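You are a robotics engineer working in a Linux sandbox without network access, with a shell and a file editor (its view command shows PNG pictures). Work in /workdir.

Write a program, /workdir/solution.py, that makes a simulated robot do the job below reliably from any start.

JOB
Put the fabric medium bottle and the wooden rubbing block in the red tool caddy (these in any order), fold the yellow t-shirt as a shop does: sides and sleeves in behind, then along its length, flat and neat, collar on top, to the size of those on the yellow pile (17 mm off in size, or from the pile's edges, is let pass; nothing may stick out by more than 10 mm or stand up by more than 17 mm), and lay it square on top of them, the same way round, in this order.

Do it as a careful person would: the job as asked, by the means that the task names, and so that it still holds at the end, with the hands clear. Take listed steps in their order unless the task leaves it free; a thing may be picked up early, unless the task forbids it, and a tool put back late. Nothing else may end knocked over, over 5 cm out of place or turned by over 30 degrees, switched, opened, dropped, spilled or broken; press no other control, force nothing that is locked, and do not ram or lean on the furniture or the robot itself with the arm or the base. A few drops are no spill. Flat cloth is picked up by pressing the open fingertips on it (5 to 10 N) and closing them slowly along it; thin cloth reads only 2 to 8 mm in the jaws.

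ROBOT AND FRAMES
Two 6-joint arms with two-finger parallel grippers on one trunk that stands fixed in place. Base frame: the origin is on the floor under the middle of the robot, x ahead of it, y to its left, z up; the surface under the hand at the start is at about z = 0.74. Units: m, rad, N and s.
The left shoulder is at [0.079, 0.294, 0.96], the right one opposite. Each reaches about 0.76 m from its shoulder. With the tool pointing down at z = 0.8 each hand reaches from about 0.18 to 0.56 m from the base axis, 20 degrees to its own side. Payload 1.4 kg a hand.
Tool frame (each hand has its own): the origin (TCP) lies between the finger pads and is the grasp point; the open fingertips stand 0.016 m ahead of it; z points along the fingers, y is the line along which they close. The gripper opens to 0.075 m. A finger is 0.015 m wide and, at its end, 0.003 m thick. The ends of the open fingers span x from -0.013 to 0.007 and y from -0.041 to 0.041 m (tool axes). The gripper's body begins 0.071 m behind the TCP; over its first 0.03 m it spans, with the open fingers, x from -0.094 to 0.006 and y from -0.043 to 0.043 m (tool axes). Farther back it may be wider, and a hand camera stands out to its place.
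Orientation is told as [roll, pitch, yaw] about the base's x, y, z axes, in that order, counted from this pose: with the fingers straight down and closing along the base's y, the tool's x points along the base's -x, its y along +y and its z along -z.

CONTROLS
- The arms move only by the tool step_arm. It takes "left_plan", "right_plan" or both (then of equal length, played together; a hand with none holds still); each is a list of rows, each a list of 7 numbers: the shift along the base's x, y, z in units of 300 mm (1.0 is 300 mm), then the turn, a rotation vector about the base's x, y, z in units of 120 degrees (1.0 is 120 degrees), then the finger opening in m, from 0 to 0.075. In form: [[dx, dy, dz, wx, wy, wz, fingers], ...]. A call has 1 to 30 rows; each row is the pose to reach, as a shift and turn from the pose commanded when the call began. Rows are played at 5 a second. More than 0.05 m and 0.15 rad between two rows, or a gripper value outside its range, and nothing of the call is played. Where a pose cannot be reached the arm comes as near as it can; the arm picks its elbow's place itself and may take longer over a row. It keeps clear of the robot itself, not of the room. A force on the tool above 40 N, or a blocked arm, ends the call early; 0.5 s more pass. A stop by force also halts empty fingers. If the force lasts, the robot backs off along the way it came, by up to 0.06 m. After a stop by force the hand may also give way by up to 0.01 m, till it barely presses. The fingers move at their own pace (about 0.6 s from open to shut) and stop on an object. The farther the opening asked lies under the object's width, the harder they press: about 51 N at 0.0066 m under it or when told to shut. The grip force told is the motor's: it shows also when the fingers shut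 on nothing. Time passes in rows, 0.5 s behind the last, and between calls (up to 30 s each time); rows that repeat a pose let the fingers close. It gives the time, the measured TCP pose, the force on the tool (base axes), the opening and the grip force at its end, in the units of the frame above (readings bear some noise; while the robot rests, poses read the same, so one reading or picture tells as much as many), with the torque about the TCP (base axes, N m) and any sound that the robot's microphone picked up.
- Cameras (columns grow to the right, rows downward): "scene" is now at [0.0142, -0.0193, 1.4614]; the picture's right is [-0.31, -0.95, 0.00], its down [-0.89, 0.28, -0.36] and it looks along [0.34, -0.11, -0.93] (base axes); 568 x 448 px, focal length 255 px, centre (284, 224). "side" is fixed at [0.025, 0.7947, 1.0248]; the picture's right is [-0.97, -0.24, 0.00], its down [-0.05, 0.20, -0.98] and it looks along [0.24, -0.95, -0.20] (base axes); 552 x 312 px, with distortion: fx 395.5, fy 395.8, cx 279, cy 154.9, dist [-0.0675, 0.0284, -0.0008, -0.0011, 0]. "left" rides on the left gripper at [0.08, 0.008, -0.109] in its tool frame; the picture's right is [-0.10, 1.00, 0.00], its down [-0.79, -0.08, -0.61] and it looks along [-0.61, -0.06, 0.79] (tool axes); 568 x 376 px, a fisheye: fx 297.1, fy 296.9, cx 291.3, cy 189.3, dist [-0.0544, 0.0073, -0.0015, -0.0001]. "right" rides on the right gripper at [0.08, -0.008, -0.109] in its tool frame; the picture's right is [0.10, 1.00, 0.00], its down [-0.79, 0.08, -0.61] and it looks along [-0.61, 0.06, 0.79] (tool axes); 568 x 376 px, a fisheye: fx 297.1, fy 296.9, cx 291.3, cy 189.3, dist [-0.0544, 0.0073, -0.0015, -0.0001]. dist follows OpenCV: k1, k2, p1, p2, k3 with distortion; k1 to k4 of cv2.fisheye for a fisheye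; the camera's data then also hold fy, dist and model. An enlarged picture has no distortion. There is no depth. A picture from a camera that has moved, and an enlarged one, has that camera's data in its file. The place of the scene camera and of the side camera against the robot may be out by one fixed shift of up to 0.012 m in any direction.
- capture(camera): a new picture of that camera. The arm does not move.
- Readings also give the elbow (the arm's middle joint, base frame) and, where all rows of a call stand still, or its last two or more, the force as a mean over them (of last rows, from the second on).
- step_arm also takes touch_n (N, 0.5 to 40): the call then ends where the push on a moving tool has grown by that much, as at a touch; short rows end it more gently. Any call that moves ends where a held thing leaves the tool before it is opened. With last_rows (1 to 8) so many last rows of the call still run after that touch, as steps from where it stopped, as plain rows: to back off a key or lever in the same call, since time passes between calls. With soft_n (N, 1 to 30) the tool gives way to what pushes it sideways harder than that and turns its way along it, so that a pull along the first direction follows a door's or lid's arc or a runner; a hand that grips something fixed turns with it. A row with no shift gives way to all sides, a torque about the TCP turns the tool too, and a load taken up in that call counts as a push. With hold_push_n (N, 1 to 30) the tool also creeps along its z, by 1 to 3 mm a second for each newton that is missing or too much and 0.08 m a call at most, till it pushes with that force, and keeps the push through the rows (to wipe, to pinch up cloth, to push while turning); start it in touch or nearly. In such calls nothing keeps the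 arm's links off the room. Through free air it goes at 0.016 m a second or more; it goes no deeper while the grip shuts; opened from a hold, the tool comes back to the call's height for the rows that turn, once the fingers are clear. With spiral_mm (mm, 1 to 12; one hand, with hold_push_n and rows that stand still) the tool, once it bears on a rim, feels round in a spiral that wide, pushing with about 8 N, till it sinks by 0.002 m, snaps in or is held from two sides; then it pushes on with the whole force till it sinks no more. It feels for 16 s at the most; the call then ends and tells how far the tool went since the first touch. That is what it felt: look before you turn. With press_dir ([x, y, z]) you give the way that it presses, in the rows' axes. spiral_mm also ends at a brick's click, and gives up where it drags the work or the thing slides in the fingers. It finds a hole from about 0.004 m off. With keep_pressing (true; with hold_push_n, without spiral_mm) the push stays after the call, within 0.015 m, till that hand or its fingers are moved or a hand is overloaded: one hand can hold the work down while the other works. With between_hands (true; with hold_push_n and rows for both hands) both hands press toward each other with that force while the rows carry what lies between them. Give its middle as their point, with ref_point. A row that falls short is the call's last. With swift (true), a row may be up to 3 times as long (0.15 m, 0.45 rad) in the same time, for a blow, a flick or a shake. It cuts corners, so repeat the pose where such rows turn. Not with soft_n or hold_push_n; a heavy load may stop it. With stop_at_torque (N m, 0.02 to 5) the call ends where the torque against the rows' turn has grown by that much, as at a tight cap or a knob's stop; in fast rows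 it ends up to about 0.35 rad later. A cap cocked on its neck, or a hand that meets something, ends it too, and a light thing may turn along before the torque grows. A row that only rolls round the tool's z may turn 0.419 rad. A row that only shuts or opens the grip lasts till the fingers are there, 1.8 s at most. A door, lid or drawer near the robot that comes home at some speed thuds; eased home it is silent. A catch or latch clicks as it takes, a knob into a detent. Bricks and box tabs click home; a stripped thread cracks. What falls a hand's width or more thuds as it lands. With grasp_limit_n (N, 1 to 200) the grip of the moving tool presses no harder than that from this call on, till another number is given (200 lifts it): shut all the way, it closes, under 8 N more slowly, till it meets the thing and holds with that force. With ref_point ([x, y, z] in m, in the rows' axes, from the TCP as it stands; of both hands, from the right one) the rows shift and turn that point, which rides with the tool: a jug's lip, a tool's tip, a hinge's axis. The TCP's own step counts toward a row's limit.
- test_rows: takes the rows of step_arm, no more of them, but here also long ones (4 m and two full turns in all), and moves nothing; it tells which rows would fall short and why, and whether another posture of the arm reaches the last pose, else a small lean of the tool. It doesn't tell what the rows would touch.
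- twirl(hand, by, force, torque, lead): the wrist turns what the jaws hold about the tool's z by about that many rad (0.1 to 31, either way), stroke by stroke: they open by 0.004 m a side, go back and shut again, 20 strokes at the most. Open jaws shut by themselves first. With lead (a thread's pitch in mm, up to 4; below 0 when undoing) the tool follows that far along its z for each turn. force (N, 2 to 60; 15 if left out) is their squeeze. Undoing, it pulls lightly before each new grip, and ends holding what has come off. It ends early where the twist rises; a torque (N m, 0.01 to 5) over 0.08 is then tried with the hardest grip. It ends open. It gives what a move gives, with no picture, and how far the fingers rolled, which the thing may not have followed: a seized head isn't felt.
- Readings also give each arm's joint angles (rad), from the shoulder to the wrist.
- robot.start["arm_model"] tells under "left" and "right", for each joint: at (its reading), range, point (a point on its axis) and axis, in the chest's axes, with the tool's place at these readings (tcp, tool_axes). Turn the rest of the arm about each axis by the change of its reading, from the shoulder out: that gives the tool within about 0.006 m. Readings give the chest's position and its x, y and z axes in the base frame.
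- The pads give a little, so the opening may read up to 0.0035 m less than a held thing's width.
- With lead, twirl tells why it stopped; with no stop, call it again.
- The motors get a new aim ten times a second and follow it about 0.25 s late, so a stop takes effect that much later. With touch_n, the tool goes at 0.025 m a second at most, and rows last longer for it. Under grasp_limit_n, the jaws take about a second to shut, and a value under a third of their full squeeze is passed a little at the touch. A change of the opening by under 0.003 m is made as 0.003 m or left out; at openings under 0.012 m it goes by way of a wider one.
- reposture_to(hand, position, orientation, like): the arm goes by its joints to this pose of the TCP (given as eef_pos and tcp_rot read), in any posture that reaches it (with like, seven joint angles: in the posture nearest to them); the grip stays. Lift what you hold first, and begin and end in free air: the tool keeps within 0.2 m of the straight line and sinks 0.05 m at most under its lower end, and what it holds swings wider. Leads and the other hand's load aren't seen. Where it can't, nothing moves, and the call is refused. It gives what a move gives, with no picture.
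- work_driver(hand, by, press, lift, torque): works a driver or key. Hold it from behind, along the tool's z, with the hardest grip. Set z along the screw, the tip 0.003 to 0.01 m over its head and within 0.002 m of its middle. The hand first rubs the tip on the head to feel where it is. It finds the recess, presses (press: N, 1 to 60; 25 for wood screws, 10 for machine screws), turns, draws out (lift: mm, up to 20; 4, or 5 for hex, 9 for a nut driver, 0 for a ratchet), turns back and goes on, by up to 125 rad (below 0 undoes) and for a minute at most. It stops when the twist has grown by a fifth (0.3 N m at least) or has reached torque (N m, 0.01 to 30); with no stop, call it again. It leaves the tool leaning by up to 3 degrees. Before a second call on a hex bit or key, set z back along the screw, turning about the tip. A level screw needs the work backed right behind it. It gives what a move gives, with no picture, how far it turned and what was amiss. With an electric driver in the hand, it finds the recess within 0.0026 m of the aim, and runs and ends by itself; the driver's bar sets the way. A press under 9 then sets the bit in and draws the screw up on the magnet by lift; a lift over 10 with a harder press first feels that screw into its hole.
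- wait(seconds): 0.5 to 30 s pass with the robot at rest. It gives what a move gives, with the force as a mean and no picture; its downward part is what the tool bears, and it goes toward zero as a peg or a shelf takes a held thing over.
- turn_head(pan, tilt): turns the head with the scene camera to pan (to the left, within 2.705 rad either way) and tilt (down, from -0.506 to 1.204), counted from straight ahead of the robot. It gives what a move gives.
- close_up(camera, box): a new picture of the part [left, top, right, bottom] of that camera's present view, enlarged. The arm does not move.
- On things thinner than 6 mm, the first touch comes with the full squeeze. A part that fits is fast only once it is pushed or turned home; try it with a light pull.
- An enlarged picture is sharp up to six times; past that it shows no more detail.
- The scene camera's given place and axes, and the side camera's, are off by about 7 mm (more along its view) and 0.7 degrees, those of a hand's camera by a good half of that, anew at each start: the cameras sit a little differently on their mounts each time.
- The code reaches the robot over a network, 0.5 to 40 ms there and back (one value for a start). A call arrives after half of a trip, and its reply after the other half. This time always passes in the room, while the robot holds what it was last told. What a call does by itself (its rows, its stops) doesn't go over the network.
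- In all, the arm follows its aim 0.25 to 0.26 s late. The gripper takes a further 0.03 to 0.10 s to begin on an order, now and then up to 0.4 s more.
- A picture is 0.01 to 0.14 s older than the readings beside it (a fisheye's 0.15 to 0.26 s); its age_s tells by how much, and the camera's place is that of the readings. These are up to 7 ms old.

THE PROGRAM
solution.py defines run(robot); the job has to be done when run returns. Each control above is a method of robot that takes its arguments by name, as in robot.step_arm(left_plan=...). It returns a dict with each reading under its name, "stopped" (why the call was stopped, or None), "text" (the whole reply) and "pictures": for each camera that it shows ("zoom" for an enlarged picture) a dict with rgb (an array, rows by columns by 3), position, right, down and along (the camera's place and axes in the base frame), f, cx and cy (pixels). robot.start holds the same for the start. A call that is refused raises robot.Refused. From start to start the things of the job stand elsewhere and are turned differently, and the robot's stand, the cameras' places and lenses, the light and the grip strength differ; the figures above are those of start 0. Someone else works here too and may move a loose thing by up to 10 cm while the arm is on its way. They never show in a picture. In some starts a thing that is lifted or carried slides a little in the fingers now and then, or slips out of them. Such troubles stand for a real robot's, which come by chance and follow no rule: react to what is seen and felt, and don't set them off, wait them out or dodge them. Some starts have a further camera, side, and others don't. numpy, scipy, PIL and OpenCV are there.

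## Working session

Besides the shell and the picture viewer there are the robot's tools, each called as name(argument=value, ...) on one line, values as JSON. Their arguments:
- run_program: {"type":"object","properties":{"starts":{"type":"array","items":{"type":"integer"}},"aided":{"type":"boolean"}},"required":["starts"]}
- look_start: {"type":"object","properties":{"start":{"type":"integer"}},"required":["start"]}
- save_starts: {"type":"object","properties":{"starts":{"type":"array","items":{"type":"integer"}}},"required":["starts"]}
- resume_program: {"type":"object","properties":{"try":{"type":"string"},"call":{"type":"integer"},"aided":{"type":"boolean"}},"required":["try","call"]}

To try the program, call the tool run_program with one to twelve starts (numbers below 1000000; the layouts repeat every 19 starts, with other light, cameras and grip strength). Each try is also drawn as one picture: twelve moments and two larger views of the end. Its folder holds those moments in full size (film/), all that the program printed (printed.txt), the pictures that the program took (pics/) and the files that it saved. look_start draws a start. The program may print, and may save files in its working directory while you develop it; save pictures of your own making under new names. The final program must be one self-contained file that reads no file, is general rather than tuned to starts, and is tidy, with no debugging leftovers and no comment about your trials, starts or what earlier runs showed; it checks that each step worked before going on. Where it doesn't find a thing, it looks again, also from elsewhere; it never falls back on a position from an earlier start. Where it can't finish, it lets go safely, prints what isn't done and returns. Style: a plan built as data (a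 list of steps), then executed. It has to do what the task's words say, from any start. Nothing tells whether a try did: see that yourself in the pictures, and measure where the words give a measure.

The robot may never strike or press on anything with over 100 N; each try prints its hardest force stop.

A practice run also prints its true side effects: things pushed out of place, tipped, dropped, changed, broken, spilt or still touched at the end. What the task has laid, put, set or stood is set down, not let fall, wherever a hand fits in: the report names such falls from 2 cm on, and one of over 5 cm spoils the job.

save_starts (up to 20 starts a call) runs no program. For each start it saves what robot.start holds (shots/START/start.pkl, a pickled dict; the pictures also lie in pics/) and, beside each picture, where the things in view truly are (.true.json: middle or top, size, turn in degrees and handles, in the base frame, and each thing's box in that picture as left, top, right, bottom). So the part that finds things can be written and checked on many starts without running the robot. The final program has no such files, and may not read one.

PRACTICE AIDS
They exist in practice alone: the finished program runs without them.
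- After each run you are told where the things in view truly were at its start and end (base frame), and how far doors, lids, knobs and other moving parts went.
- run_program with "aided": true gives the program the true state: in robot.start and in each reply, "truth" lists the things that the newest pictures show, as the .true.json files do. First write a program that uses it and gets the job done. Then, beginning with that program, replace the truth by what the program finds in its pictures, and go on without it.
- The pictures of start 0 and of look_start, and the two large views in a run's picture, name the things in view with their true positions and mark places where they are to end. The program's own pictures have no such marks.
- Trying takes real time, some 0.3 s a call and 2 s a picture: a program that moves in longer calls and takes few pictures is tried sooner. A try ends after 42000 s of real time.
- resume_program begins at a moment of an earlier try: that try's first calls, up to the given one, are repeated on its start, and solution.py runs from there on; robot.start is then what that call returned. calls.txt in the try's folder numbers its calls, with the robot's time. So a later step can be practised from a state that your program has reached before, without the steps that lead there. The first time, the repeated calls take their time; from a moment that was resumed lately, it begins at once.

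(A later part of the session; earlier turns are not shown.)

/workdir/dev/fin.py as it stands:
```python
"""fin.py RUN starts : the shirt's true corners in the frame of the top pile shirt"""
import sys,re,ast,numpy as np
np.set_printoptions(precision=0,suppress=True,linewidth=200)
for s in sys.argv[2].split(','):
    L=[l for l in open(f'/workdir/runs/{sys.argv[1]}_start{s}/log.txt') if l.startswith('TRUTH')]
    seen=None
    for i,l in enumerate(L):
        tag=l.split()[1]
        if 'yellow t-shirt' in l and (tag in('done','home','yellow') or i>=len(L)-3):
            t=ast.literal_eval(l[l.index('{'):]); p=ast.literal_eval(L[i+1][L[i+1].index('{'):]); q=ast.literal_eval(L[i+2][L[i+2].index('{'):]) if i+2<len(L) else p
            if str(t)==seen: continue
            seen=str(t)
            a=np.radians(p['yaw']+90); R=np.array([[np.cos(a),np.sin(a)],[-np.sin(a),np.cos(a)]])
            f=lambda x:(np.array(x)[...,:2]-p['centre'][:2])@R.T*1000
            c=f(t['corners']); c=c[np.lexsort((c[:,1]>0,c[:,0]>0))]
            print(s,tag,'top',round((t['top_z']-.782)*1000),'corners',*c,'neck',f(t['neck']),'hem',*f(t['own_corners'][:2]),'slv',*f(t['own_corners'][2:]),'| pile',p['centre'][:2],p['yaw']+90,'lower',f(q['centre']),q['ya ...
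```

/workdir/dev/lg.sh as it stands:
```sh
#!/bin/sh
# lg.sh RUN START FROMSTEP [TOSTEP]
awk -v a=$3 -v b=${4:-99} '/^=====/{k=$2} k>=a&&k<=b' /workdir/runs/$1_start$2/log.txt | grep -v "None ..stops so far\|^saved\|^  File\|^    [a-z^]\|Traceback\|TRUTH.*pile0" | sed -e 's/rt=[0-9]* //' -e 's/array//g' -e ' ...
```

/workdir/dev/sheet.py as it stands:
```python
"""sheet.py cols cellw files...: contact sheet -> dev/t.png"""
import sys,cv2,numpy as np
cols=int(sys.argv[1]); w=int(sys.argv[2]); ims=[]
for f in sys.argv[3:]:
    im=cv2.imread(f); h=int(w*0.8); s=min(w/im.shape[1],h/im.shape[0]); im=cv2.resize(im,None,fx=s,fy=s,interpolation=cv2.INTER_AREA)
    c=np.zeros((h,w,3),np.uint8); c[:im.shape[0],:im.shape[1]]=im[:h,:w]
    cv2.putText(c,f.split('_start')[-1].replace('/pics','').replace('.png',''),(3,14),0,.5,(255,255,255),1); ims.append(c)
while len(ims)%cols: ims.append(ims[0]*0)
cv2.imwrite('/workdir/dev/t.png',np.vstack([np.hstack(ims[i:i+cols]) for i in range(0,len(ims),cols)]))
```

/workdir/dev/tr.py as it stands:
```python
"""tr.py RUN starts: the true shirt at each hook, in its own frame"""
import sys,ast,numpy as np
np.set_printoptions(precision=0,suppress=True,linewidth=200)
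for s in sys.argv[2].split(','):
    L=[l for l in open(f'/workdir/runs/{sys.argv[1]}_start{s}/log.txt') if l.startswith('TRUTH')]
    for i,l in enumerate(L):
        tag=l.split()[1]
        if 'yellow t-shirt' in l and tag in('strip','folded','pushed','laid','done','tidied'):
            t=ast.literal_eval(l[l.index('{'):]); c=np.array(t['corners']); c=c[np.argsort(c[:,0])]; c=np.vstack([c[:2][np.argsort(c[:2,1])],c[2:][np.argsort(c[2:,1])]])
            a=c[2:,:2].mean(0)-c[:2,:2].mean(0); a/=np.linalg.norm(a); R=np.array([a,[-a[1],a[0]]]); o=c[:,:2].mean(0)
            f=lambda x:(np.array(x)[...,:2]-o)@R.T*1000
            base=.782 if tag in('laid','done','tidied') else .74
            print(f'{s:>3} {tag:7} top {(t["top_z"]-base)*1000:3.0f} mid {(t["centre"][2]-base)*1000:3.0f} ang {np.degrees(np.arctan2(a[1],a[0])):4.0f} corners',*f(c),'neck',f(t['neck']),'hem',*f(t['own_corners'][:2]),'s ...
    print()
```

```bash
cd /workdir; python3 dev/tr.py 037 4,40,12,9,14,17; python3 dev/fin.py 037 40,12,9; cat dev/hk.py
```

```text
  4 strip   top  21 mid   6 ang   -6 corners [-211.  -90.] [-204.   90.] [218. -84.] [198.  84.] neck [214. -13.] hem [-205.   33.] [-208.  -17.] slv [122.  70.] [127. -64.]
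  4 folded  top  36 mid  12 ang   -8 corners [-103.  -90.] [-113.   90.] [114. -85.] [101.  85.] neck [111. -14.] hem [-23.  48.] [-6. -1.] slv [25. 64.] [ 30. -56.]
  4 pushed  top  35 mid  12 ang   -3 corners [-100.  -91.] [-115.   91.] [113. -84.] [102.  84.] neck [111. -13.] hem [-25.  50.] [-5.  2.] slv [25. 68.] [ 31. -53.]

 40 strip   top  26 mid   7 ang   -5 corners [-203.  -99.] [-204.   99.] [203. -93.] [203.  93.] neck [212. -14.] hem [-199.   38.] [-209.  -75.] slv [109.  59.] [138. -44.]
 40 folded  top  39 mid  13 ang  -11 corners [-80. -93.] [-101.   93.] [  86. -123.] [ 95. 123.] neck [115.   3.] hem [26. 53.] [ 11. -69.] slv [68.  6.] [ 62. -10.]
 40 pushed  top  40 mid  13 ang   -6 corners [-79. -93.] [-101.   93.] [  86. -123.] [ 94. 123.] neck [115.   4.] hem [25. 53.] [ 13. -69.] slv [68.  7.] [ 62. -10.]
 40 pushed  top  40 mid  13 ang   -1 corners [-77. -93.] [-104.   93.] [  87. -122.] [ 94. 122.] neck [114.   4.] hem [23. 53.] [ 14. -70.] slv [65.  8.] [60. -9.]
 40 done    top  31 mid  10 ang   -1 corners [-87. -84.] [-98.  84.] [  98. -120.] [ 87. 120.] neck [115.   6.] hem [89. 41.] [106. -78.] slv [ 89. -11.] [ 62. -12.]

 12 strip   top  21 mid   6 ang   -5 corners [-206.  -96.] [-209.   96.] [217. -92.] [198.  92.] neck [221.  -2.] hem [-210.   49.] [-204.  -34.] slv [132.  50.] [129. -47.]
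 12 folded  top  40 mid  13 ang   -2 corners [-104.  -92.] [-94.  92.] [103. -99.] [96. 99.] neck [109.  -9.] hem [-7. 49.] [  8. -44.] slv [34. 33.] [ 38. -34.]
 12 pushed  top  40 mid  13 ang    0 corners [-103.  -91.] [-95.  91.] [103. -99.] [95. 99.] neck [109.  -8.] hem [-7. 48.] [ 11. -43.] slv [36. 34.] [ 40. -33.]
 12 done    top  32 mid   9 ang    1 corners [-100.  -88.] [-99.  88.] [ 101. -109.] [ 98. 109.] neck [117.  -2.] hem [106.  71.] [ 99. -39.] slv [57. 38.] [ 47. -29.]

  9 strip   top  27 mid   7 ang   -4 corners [-210.  -94.] [-207.   94.] [211. -82.] [206.  82.] neck [214.  -6.] hem [-205.   43.] [-209.  -34.] slv [122.  62.] [131. -55.]
  9 folded  top  38 mid  13 ang   -7 corners [-96. -88.] [-97.  88.] [ 101. -106.] [ 92. 106.] neck [112.   1.] hem [-35.  50.] [-22. -34.] slv [50. 34.] [ 39. -40.]
  9 pushed  top  38 mid  13 ang   -5 corners [-95. -88.] [-98.  88.] [  99. -106.] [ 93. 106.] neck [112.   1.] hem [-34.  49.] [-21. -32.] slv [51. 35.] [ 40. -38.]
  9 done    top  33 mid  10 ang   -0 corners [-92. -85.] [-101.   85.] [  93. -111.] [100. 111.] neck [102.   4.] hem [103.  58.] [106. -38.] slv [66. 25.] [ 31. -41.]

 14 strip   top  23 mid   6 ang   -4 corners [-206.  -97.] [-211.   97.] [212. -89.] [205.  89.] neck [216.  -9.] hem [-211.   44.] [-208.  -38.] slv [130.  66.] [125. -50.]
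 14 folded  top  37 mid  14 ang   -0 corners [-98. -88.] [-108.   88.] [104. -92.] [102.  92.] neck [111.  -6.] hem [-55.  13.] [-23. -36.] slv [21. 59.] [ 28. -45.]
 14 pushed  top  36 mid  13 ang   47 corners [-98. -90.] [-110.   90.] [107. -94.] [102.  94.] neck [114.  -5.] hem [-59.  13.] [-23. -38.] slv [22. 60.] [ 31. -44.]
 14 pushed  top  36 mid  13 ang   45 corners [-97. -89.] [-113.   89.] [107. -92.] [103.  92.] neck [114.  -5.] hem [-61.  14.] [-22. -36.] slv [22. 62.] [ 31. -42.]
 14 pushed  top  36 mid  13 ang   44 corners [-98. -90.] [-112.   90.] [107. -92.] [103.  92.] neck [114.  -4.] hem [-61.  14.] [-23. -35.] slv [23. 62.] [ 30. -42.]

 17 strip   top  30 mid   7 ang   -4 corners [-212.  -92.] [-207.   92.] [214. -89.] [204.  89.] neck [218.  -9.] hem [-209.   55.] [-210.  -22.] slv [128.  71.] [132. -27.]
 17 folded  top  42 mid  14 ang   -3 corners [-97. -93.] [-100.   93.] [106. -94.] [91. 94.] neck [106. -13.] hem [-42.  35.] [-27. -27.] slv [25. 55.] [ 29. -33.]
 17 pushed  top  42 mid  14 ang   -4 corners [-99. -90.] [-101.   90.] [108. -94.] [92. 94.] neck [109. -13.] hem [-41.  33.] [-25. -27.] slv [27. 55.] [ 32. -34.]

40 done top 31 corners [-125.  -87.] [-123.   83.] [  57. -136.] [ 64. 105.] neck [ 84. -11.] hem [60. 26.] [ 68. -95.] slv [ 56. -26.] [ 29. -26.] | pile [0.347, -0.157] 3.0 lower [16.  5.] -3.0
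40 home top 32 corners [-123.  -87.] [-122.   85.] [  60. -129.] [ 68. 104.] neck [86. -3.] hem [62. 33.] [ 68. -95.] slv [ 55. -26.] [ 33. -16.] | pile [0.404, -0.39] 4.0 lower [17.  7.] -2.0
40 home top 45 corners [-112.  -88.] [-119.   83.] [  73. -117.] [ 78. 101.] neck [96. 15.] hem [66. 40.] [ 76. -88.] slv [ 62. -19.] [41. -8.] | pile [0.393, -0.585] -2.0 lower [ 5. 99.] 5.0
40 home top 45 corners [-112.  -91.] [-121.   80.] [  80. -110.] [ 76. 101.] neck [94. 15.] hem [65. 40.] [ 76. -89.] slv [ 61. -19.] [40. -8.] | pile [0.404, -0.674] 0.0 lower [ 7. 98.] 3.0
40 yellow top 48 corners [-111.  -90.] [-122.   81.] [ 81. -99.] [ 75. 101.] neck [94. 16.] hem [63. 40.] [ 75. -89.] slv [ 61. -19.] [40. -7.] | pile [0.397, -0.749] -1.0 lower [21. 75.] -6.0
12 done top 32 corners [-113.  -92.] [-120.   84.] [  90. -103.] [ 76. 114.] neck [100.   4.] hem [85. 77.] [ 84. -34.] slv [39. 41.] [ 32. -26.] | pile [0.368, -0.095] -2.0 lower [10.  0.] -2.0
12 home top 32 corners [-110.  -92.] [-120.   87.] [ 94. -92.] [ 75. 118.] neck [101.  15.] hem [87. 85.] [ 85. -33.] slv [39. 43.] [ 34. -18.] | pile [0.33, -0.338] -7.0 lower [10.  1.] 0.0
12 home top 45 corners [-88. -87.] [-114.   93.] [ 86. -90.] [ 87. 120.] neck [110.  39.] hem [ 91. 101.] [ 86. -30.] slv [40. 45.] [44. -2.] | pile [0.316, -0.526] -8.0 lower [11.  4.] -1.0
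12 home top 44 corners [-88. -88.] [-115.   91.] [ 87. -90.] [ 87. 122.] neck [109.  39.] hem [ 90. 100.] [ 85. -30.] slv [39. 46.] [43. -2.] | pile [0.32, -0.62] -5.0 lower [9. 7.] 0.0
9 done top 33 corners [-111.  -87.] [-122.   83.] [  74. -111.] [ 78. 111.] neck [82.  4.] hem [82. 58.] [ 86. -38.] slv [46. 25.] [ 11. -42.] | pile [0.359, -0.082] -1.0 lower [9. 2.] -3.0
9 home top 33 corners [-110.  -89.] [-122.   84.] [  75. -110.] [ 78. 113.] neck [83.  5.] hem [82. 60.] [ 87. -37.] slv [46. 25.] [ 11. -41.] | pile [0.435, -0.307] 26.0 lower [8. 1.] -2.0
9 home top 31 corners [-110.  -89.] [-122.   85.] [ 88. -94.] [ 76. 109.] neck [84. 12.] hem [84. 69.] [ 87. -36.] slv [46. 26.] [ 14. -36.] | pile [0.504, -0.489] 12.0 lower [13. 15.] 1.0
9 home top 40 corners [-92. -83.] [-122.   89.] [ 93. -86.] [ 90. 113.] neck [94. 60.] hem [83. 88.] [ 90. -27.] slv [45. 36.] [ 30. -11.] | pile [0.483, -0.595] -8.0 lower [10.  5.] 1.0
"""hk.py RUN starts tag[,tag] kinds cols cellw : sheet of the pictures taken in hooks. kinds: s(ide) t(op) l r"""
import sys,glob,json,re,os
run,starts,tags,kinds,cols,w=sys.argv[1:7]
out=[]
for s in starts.split(','):
    d=f'/workdir/runs/{run}_start{s}'
    pics=sorted(f for f in glob.glob(d+'/pics/*.png') if not f.split('/')[-1].startswith('000'))
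    ev=[];tag=None
    for l in open(d+'/log.txt'):
        if l.startswith('HOOK'): tag=l.split()[1]
        m=re.search(r" (capture|close_up) \{'camera': '(\w+)'",l)
        if m: ev.append((tag,m.group(1),m.group(2)))
        if " wait {" in l: tag=None
    pics=pics[len(pics)-len(ev):]
    for t in tags.split(','):
        for k in kinds:
            want={'s':('close_up','side'),'t':('close_up','scene'),'l':('capture','left'),'r':('capture','right')}[k]
            out+=[p for p,e in zip(pics,ev) if e==(t,*want)][-1:]
os.system(f'python3 /workdir/dev/sheet.py {cols} {w} '+' '.join(out))
```

```bash
cd /workdir; python3 dev/hk.py 037 4,40,12,9,14,17 strip,top,folded s 3 620
```

```text
(no output)
```

View /workdir/dev/t.png

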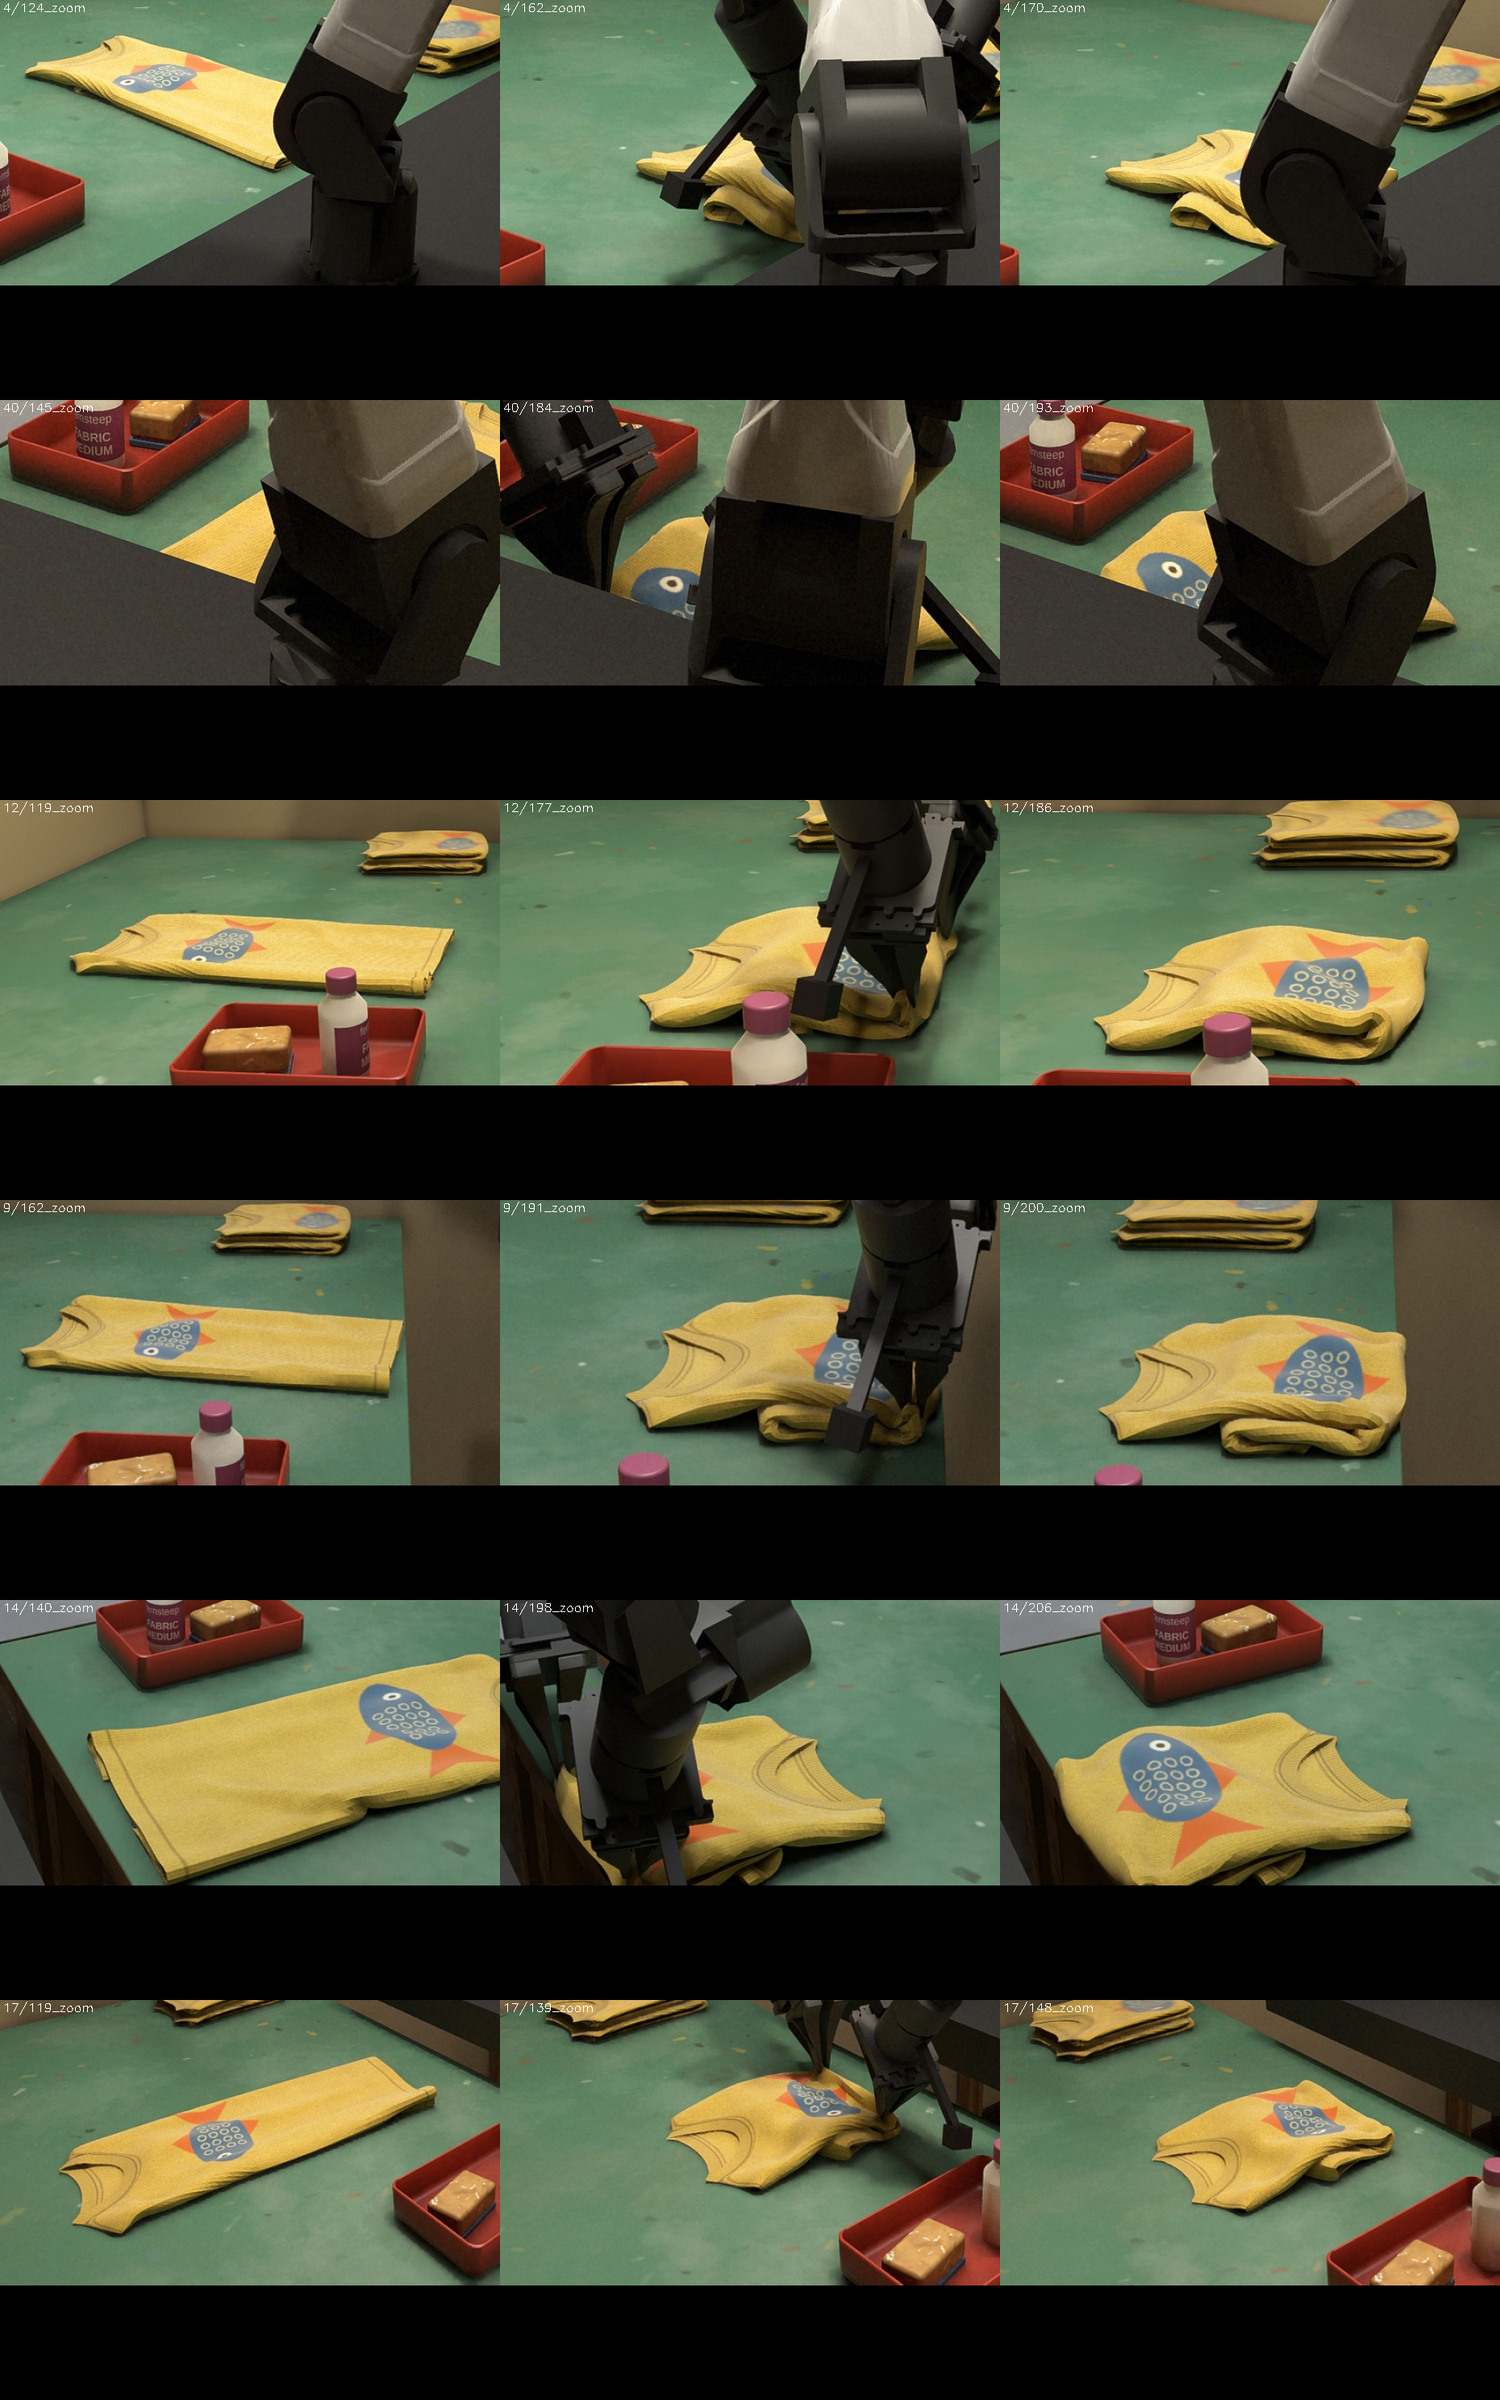

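```bash
cd /workdir; W=170 dev/lg.sh 037 4 8 8 | grep -v "register\|reposture" | head -70; W=170 dev/lg.sh 037 14 7 7 | grep -v "register\|reposture" | head -40
```

```text
===== 8 draw the pile within reach of both hands
#165 look<see_print close_up
 > see_pile Frame(origin=([ 0.4439, -0.4743]), angle=np.float64(-2.18273005410823))
#167 t=195.9 move<slide n=14 R p=[ 0.4387 -0.4718 0.8199] e=[-5 2 2] lean=[-3 -1 1] F=[-0.4, 0.3, 2.2] w=0.075 g=0.1
#168 t=196.6 slide<fetch_pile n=1 R p=[ 0.4392 -0.4718 0.7984] e=[-5 2 3] lean=[-3 -1 1] F=[-0.5, 0.2, 1.7] w=0.075 g=0.0
#169 t=197.7 touch_down<slide n=3 R p=[ 0.4408 -0.4724 0.7828] e=[-3 2 6] lean=[-3 0 1] F=[-1.8, 1.4, 3.0] w=0.075 g=0.1
#170 t=198.8 touch_down<slide n=3 R p=[ 0.4407 -0.4741 0.777 ] e=[-3 0 6] lean=[-3 0 0] F=[0.1, 0.0, 12.1] w=0.0749 g=0.0
#171 t=199.9 touch_down<slide n=3 R p=[ 0.4407 -0.4739 0.7759] e=[-3 0 6] lean=[-3 0 0] F=[-2.6, 1.0, 14.6] w=0.0749 g=0.1
#172 t=202.5 slide<fetch_pile n=10 R p=[ 0.367 -0.3112 0.7757] e=[ 16 -12 6] lean=[-3 4 -3] F=[4.6, -5.7, 15.6] w=0.0745 g=0.0
#173 t=205.4 slide<fetch_pile n=12 R p=[ 0.3409 -0.0807 0.7757] e=[ -7 -14 6] lean=[-2 -1 -3] F=[-3.3, -5.3, 11.7] w=0.0745 g=0.1
#174 t=206.3 slide<fetch_pile n=2 R p=[ 0.349 -0.0771 0.7761] e=[-21 -12 6] lean=[-3 -4 -3] F=[-7.6, -5.5, 11.0] w=0.0747 g=0.0
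#175 t=208.1 slide<fetch_pile n=6 R p=[ 0.3482 -0.0764 0.8166] e=[-1 1 -4] lean=[-4 0 0] F=[2.1, -0.4, -3.6] w=0.075 g=0.1
#177 t=211.5 move<park n=14 R p=[ 0.4121 -0.4219 1.2721] e=[-8 -2 -8] lean=[-16 78 0] F=[-2.4, 1.2, -4.0] w=0.045 g=0.1
#179 look<see_print close_up
 > see_pile Frame(origin=([ 0.3503, -0.0791]), angle=np.float64(-3.1430160578648314))
#181 t=216.2 move<slide n=15 R p=[ 0.3478 -0.0832 0.8214] e=[-2 -4 3] lean=[-3 -1 -1] F=[-0.1, -1.1, 2.1] w=0.075 g=0.0
#182 t=216.9 slide<fetch_pile n=1 R p=[ 0.3485 -0.0803 0.7992] e=[-2 -1 4] lean=[-3 -1 -2] F=[0.1, -0.9, 2.0] w=0.075 g=0.0
#183 t=218.0 touch_down<slide n=3 R p=[ 0.3492 -0.08 0.7841] e=[-1 -1 6] lean=[-3 -1 -2] F=[-0.1, -1.1, 2.7] w=0.075 g=0.1
#184 t=219.2 touch_down<slide n=3 R p=[ 0.3493 -0.0803 0.7768] e=[-1 -1 6] lean=[-3 -1 -2] F=[1.6, -0.2, 11.7] w=0.0749 g=0.1
#185 t=220.3 touch_down<slide n=3 R p=[ 0.3492 -0.0804 0.7759] e=[-1 -1 6] lean=[-3 -1 -2] F=[-1.6, -2.2, 13.8] w=0.0749 g=0.1
#186 t=221.0 slide<fetch_pile n=1 R p=[ 0.3525 -0.0822 0.7756] e=[-14 -3 6] lean=[-4 -3 -3] F=[-6.9, -2.4, 12.6] w=0.0749 g=0.0
#187 t=221.7 slide<fetch_pile n=1 R p=[ 0.3531 -0.082 0.7759] e=[-27 -4 6] lean=[-4 -6 -3] F=[-10.6, -3.0, 10.8] w=0.0749 g=0.2
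#188 t=223.4 slide<fetch_pile n=6 R p=[ 0.3554 -0.0807 0.8147] e=[ 2 1 -5] lean=[-4 0 -1] F=[1.7, 0.1, -3.0] w=0.075 g=0.1
#190 t=226.8 move<park n=14 R p=[ 0.4189 -0.4239 1.2707] e=[-1 -4 -9] lean=[-17 78 0] F=[-3.3, 1.7, -4.8] w=0.045 g=0.2
#192 look<see_print close_up
 > see_pile Frame(origin=([ 0.3503, -0.0813]), angle=np.float64(-3.2178343367316984))
#194 t=231.5 move<slide n=15 R p=[ 0.3474 -0.0842 0.8198] e=[-3 -3 2] lean=[-3 -1 -1] F=[-0.1, -0.6, 2.6] w=0.075 g=0.1
#195 t=232.2 slide<fetch_pile n=1 R p=[ 0.3477 -0.0814 0.7972] e=[-3 0 2] lean=[-3 -1 -2] F=[1.1, -1.0, 2.4] w=0.075 g=0.1
#196 t=233.4 touch_down<slide n=3 R p=[ 0.3486 -0.0807 0.7823] e=[-2 1 6] lean=[-3 -1 -1] F=[-0.7, -1.2, 3.0] w=0.075 g=0.1
#197 t=234.5 touch_down<slide n=3 R p=[ 0.3486 -0.0814 0.7767] e=[-2 0 6] lean=[-3 -1 -2] F=[1.4, 0.2, 10.6] w=0.0749 g=0.1
#198 t=235.6 touch_down<slide n=3 R p=[ 0.3483 -0.0815 0.7759] e=[-2 0 6] lean=[-3 -1 -2] F=[-0.5, -0.7, 13.6] w=0.0749 g=0.1
#199 t=236.5 slide<fetch_pile n=1 R p=[ 0.3516 -0.0827 0.7755] e=[-15 -3 6] lean=[-4 -3 -3] F=[-6.0, -2.6, 12.6] w=0.075 g=0.1
#200 t=237.2 slide<fetch_pile n=1 R p=[ 0.3527 -0.0822 0.7759] e=[-27 -6 6] lean=[-3 -6 -3] F=[-10.0, -5.4, 10.9] w=0.0747 g=0.1
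#201 t=238.9 slide<fetch_pile n=6 R p=[ 0.3536 -0.0791 0.8149] e=[ 1 3 -5] lean=[-4 0 -1] F=[0.9, 0.3, -3.8] w=0.075 g=0.1
#203 t=242.3 move<park n=14 R p=[ 0.4151 -0.4209 1.2706] e=[-5 -1 -9] lean=[-16 78 0] F=[-2.5, 1.4, -4.6] w=0.045 g=0.1
#205 look<see_print close_up
 > see_pile Frame(origin=([ 0.3512, -0.0797]), angle=np.float64(-3.1287366473186635))
#207 t=247.3 move<slide n=15 R p=[ 0.3494 -0.084 0.8206] e=[-2 -4 3] lean=[-3 0 -1] F=[0.0, -0.7, 2.0] w=0.075 g=0.1
#208 t=248.1 slide<fetch_pile n=1 R p=[ 0.3492 -0.0818 0.799 ] e=[-2 -2 4] lean=[-3 -1 -1] F=[-0.5, -0.5, 2.5] w=0.075 g=0.0
#209 t=249.2 touch_down<slide n=3 R p=[ 0.3507 -0.0808 0.7837] e=[ 0 -1 6] lean=[-3 0 -1] F=[0.4, -0.5, 3.0] w=0.075 g=0.1
#210 t=250.3 touch_down<slide n=3 R p=[ 0.3508 -0.0815 0.7769] e=[ 0 -2 6] lean=[-3 0 -2] F=[1.1, -0.3, 11.6] w=0.0749 g=0.1
#211 t=251.4 touch_down<slide n=3 R p=[ 0.3507 -0.0817 0.7764] e=[-1 -2 6] lean=[-3 0 -2] F=[1.7, 0.4, 14.2] w=0.0749 g=0.1
#212 t=252.1 slide<fetch_pile n=1 R p=[ 0.3537 -0.0831 0.776 ] e=[-13 -4 6] lean=[-4 -3 -2] F=[-7.5, -1.4, 11.7] w=0.0749 g=0.0
#213 t=252.8 slide<fetch_pile n=1 R p=[ 0.3545 -0.0829 0.7758] e=[-25 -5 6] lean=[-4 -5 -3] F=[-9.4, -3.0, 11.5] w=0.0749 g=0.2
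#214 t=254.6 slide<fetch_pile n=6 R p=[ 0.3553 -0.0826 0.8148] e=[ 1 0 -5] lean=[-4 0 -1] F=[0.7, 0.1, -2.4] w=0.075 g=0.1
#216 t=258.0 move<park n=14 R p=[ 0.4181 -0.4226 1.2693] e=[ -2 -3 -11] lean=[-16 78 1] F=[-1.8, 1.9, -3.2] w=0.045 g=0.0
#218 look<see_print close_up
 > see_pile Frame(origin=([ 0.3511, -0.0793]), angle=np.float64(-3.8247676425054937))
 ~~~~~~^^^^^^^^^^^
main.Trouble: the pile does not come within reach of both hands

#219 t=260.1 grip n=1 L p=[0.3821 0.4195 1.1215] e=[2 0 2] lean=[15 60 0] F=[-3.3, -1.6, -4.7] w=0.03 g=0.1
#219 t=260.1 grip n=1 R p=[ 0.4197 -0.4203 1.2779] e=[ 0 0 -2] lean=[-15 80 0] F=[-1.6, 2.4, -5.6] w=0.03 g=0.0
#221 t=261.6 move<park n=4 L p=[0.3768 0.4179 1.1166] e=[-3 -2 -3] lean=[15 59 0] F=[2.1, 1.7, 3.7] w=0.045 g=0.1
#221 t=261.6 move<park n=4 R p=[ 0.4187 -0.4218 1.2739] e=[-1 -2 -6] lean=[-15 79 1] F=[2.7, 0.7, 4.8] w=0.045 g=0.2
#224 look close_up
TRUTH yellow t-shirt {'centre': [0.605, -0.081, 0.752], 'corners': [[0.52, -0.172, 0.762], [0.733, -0.175, 0.749], [0.73, -0.006, 0.75], [0.513, 0.01, 0.748]], 'top_z': 0
TRUTH pile {'centre': [0.353, -0.074, 0.771], 'yaw': -94.0, 'tilt': 0}
===== 7 slide the shirt outward
#181 look<see_folded close_up
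 > measure_packet (Frame(origin=([ 0.4795, -0.1324]), angle=-2.9289325299357687), np.float64(0.235))
#183 t=208.1 move<slide n=15 R p=[ 0.3503 -0.1326 0.7892] e=[-4 -7 -1] lean=[-2 19 -1] F=[-0.2, -0.1, 3.2] w=0.075 g=0.1
#184 t=208.8 slide<push_shirt_out n=1 R p=[ 0.3522 -0.131 0.767 ] e=[-3 -5 0] lean=[-2 19 -1] F=[0.8, 0.0, 2.8] w=0.075 g=0.1
#185 t=210.0 touch_down<slide n=3 R p=[ 0.3538 -0.1296 0.7617] e=[-1 -4 6] lean=[-2 19 -1] F=[0.8, -0.7, 4.7] w=0.075 g=0.0
#186 t=211.1 touch_down<slide n=3 R p=[ 0.3541 -0.13 0.7571] e=[-1 -4 6] lean=[-2 19 -1] F=[-0.4, -0.5, 6.5] w=0.075 g=0.1
#187 t=212.3 touch_down<slide n=3 R p=[ 0.3541 -0.1305 0.7561] e=[-1 -4 6] lean=[-2 19 -1] F=[-2.1, -1.0, 9.0] w=0.075 g=0.0
#188 t=215.5 slide<push_shirt_out n=13 R p=[ 0.607 -0.1523 0.7564] e=[ 7 -2 6] lean=[-4 22 -1] F=[-9.4, -0.5, 6.7] w=0.075 g=0.1
#189 t=216.2 slide<push_shirt_out n=1 R p=[ 0.6053 -0.1533 0.7565] e=[13 0 6] lean=[-3 23 -1] F=[7.7, 4.8, 5.3] w=0.075 g=0.0
#190 t=217.8 slide<push_shirt_out n=5 R p=[ 0.6081 -0.1547 0.7948] e=[ 3 -1 -6] lean=[-3 21 -1] F=[0.9, 0.7, -2.9] w=0.075 g=0.1
#192 t=221.3 move<park n=14 R p=[ 0.4196 -0.4262 1.274 ] e=[ 0 -6 -6] lean=[-16 79 0] F=[1.2, 0.7, -2.8] w=0.045 g=0.1
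#194 look<see_folded close_up
 > measure_packet (Frame(origin=([ 0.6563, -0.0636]), angle=47.195529956846855), np.float64(0.2385))
HOOK pushed
#195 push_shirt_out close_up
#196 t=223.5 push_shirt_out wait {'seconds': 0.5}
TRUTH pushed yellow t-shirt {'centre': [0.555, -0.178, 0.753], 'corners': [[0.428, -0.186, 0.76], [0.568, -0.299, 0.752], [0.71, -0.151, 0.747], [0.569, -0.027, 0.75]], '
TRUTH pushed pile {'centre': [0.483, -0.669, 0.771], 'yaw': -100.0, 'tilt': 0}
#198 t=227.8 move<slide n=18 R p=[ 0.5654 -0.1551 0.7946] e=[-6 0 5] lean=[47 20 1] F=[-0.8, 0.0, 2.2] w=0.075 g=0.1
#199 t=228.5 slide<push_shirt_out n=1 R p=[ 0.5657 -0.1553 0.7711] e=[-6 0 4] lean=[47 19 0] F=[-0.6, -0.9, 3.2] w=0.075 g=0.0
#200 t=229.7 touch_down<slide n=3 R p=[ 0.5685 -0.1545 0.7646] e=[-3 1 6] lean=[47 20 0] F=[-1.1, -0.1, 3.5] w=0.075 g=0.0
#201 t=230.8 touch_down<slide n=3 R p=[ 0.569 -0.1547 0.7577] e=[-2 1 6] lean=[47 20 0] F=[-7.0, -3.1, 5.7] w=0.075 g=0.1
#202 t=232.0 touch_down<slide n=3 R p=[ 0.5694 -0.155 0.7562] e=[-2 0 6] lean=[47 20 0] F=[-0.3, 0.3, 7.7] w=0.075 g=0.1
#203 t=233.1 touch_down<slide n=3 R p=[ 0.5694 -0.1548 0.7558] e=[-2 1 6] lean=[47 20 0] F=[-6.0, -1.9, 7.5] w=0.075 g=0.0
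#204 t=235.1 slide<push_shirt_out n=7 R p=[ 0.6083 -0.1504 0.7563] e=[5 1 6] lean=[-1 22 -1] F=[-9.4, -3.2, 7.6] w=0.075 g=0.1
#205 t=235.8 slide<push_shirt_out n=1 R p=[ 0.6079 -0.1509 0.7564] e=[11 0 6] lean=[-2 23 -1] F=[9.5, 2.4, 6.0] w=0.075 g=0.0
#206 t=237.4 slide<push_shirt_out n=5 R p=[ 0.609 -0.1517 0.7946] e=[ 1 -1 -6] lean=[-3 20 -1] F=[0.8, 0.0, -3.0] w=0.075 g=0.2
#208 t=241.1 move<park n=14 R p=[ 0.419 -0.4202 1.2709] e=[-1 0 -9] lean=[-15 79 1] F=[-2.1, -0.8, -3.8] w=0.045 g=0.2
#210 look<see_folded close_up
 > measure_packet (Frame(origin=([ 0.6736, -0.0706]), angle=43.834169723579784), np.float64(0.2398))
HOOK pushed
#211 push_shirt_out close_up
#212 t=243.4 push_shirt_out wait {'seconds': 0.5}
TRUTH pushed yellow t-shirt {'centre': [0.564, -0.178, 0.753], 'corners': [[0.436, -0.183, 0.762], [0.573, -0.299, 0.753], [0.72, -0.157, 0.747], [0.587, -0.029, 0.751]],
TRUTH pushed pile {'centre': [0.483, -0.669, 0.771], 'yaw': -100.0, 'tilt': 0}
#214 t=247.6 move<slide n=17 R p=[ 0.5773 -0.1575 0.7921] e=[-6 0 2] lean=[43 19 1] F=[-0.3, 0.8, 1.9] w=0.075 g=0.1
#215 t=248.4 slide<push_shirt_out n=1 R p=[ 0.58 -0.158 0.7702] e=[-3 -1 3] lean=[44 19 0] F=[-0.5, 0.6, 2.6] w=0.075 g=0.1
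#216 t=249.7 touch_down<slide n=3 R p=[ 0.5811 -0.1574 0.7626] e=[-2 0 6] lean=[44 20 0] F=[-1.5, 0.2, 3.3] w=0.075 g=0.0
#217 t=250.8 touch_down<slide n=3 R p=[ 0.5814 -0.1579 0.7568] e=[-2 -1 6] lean=[44 20 0] F=[-0.9, 0.1, 5.8] w=0.075 g=0.0
```

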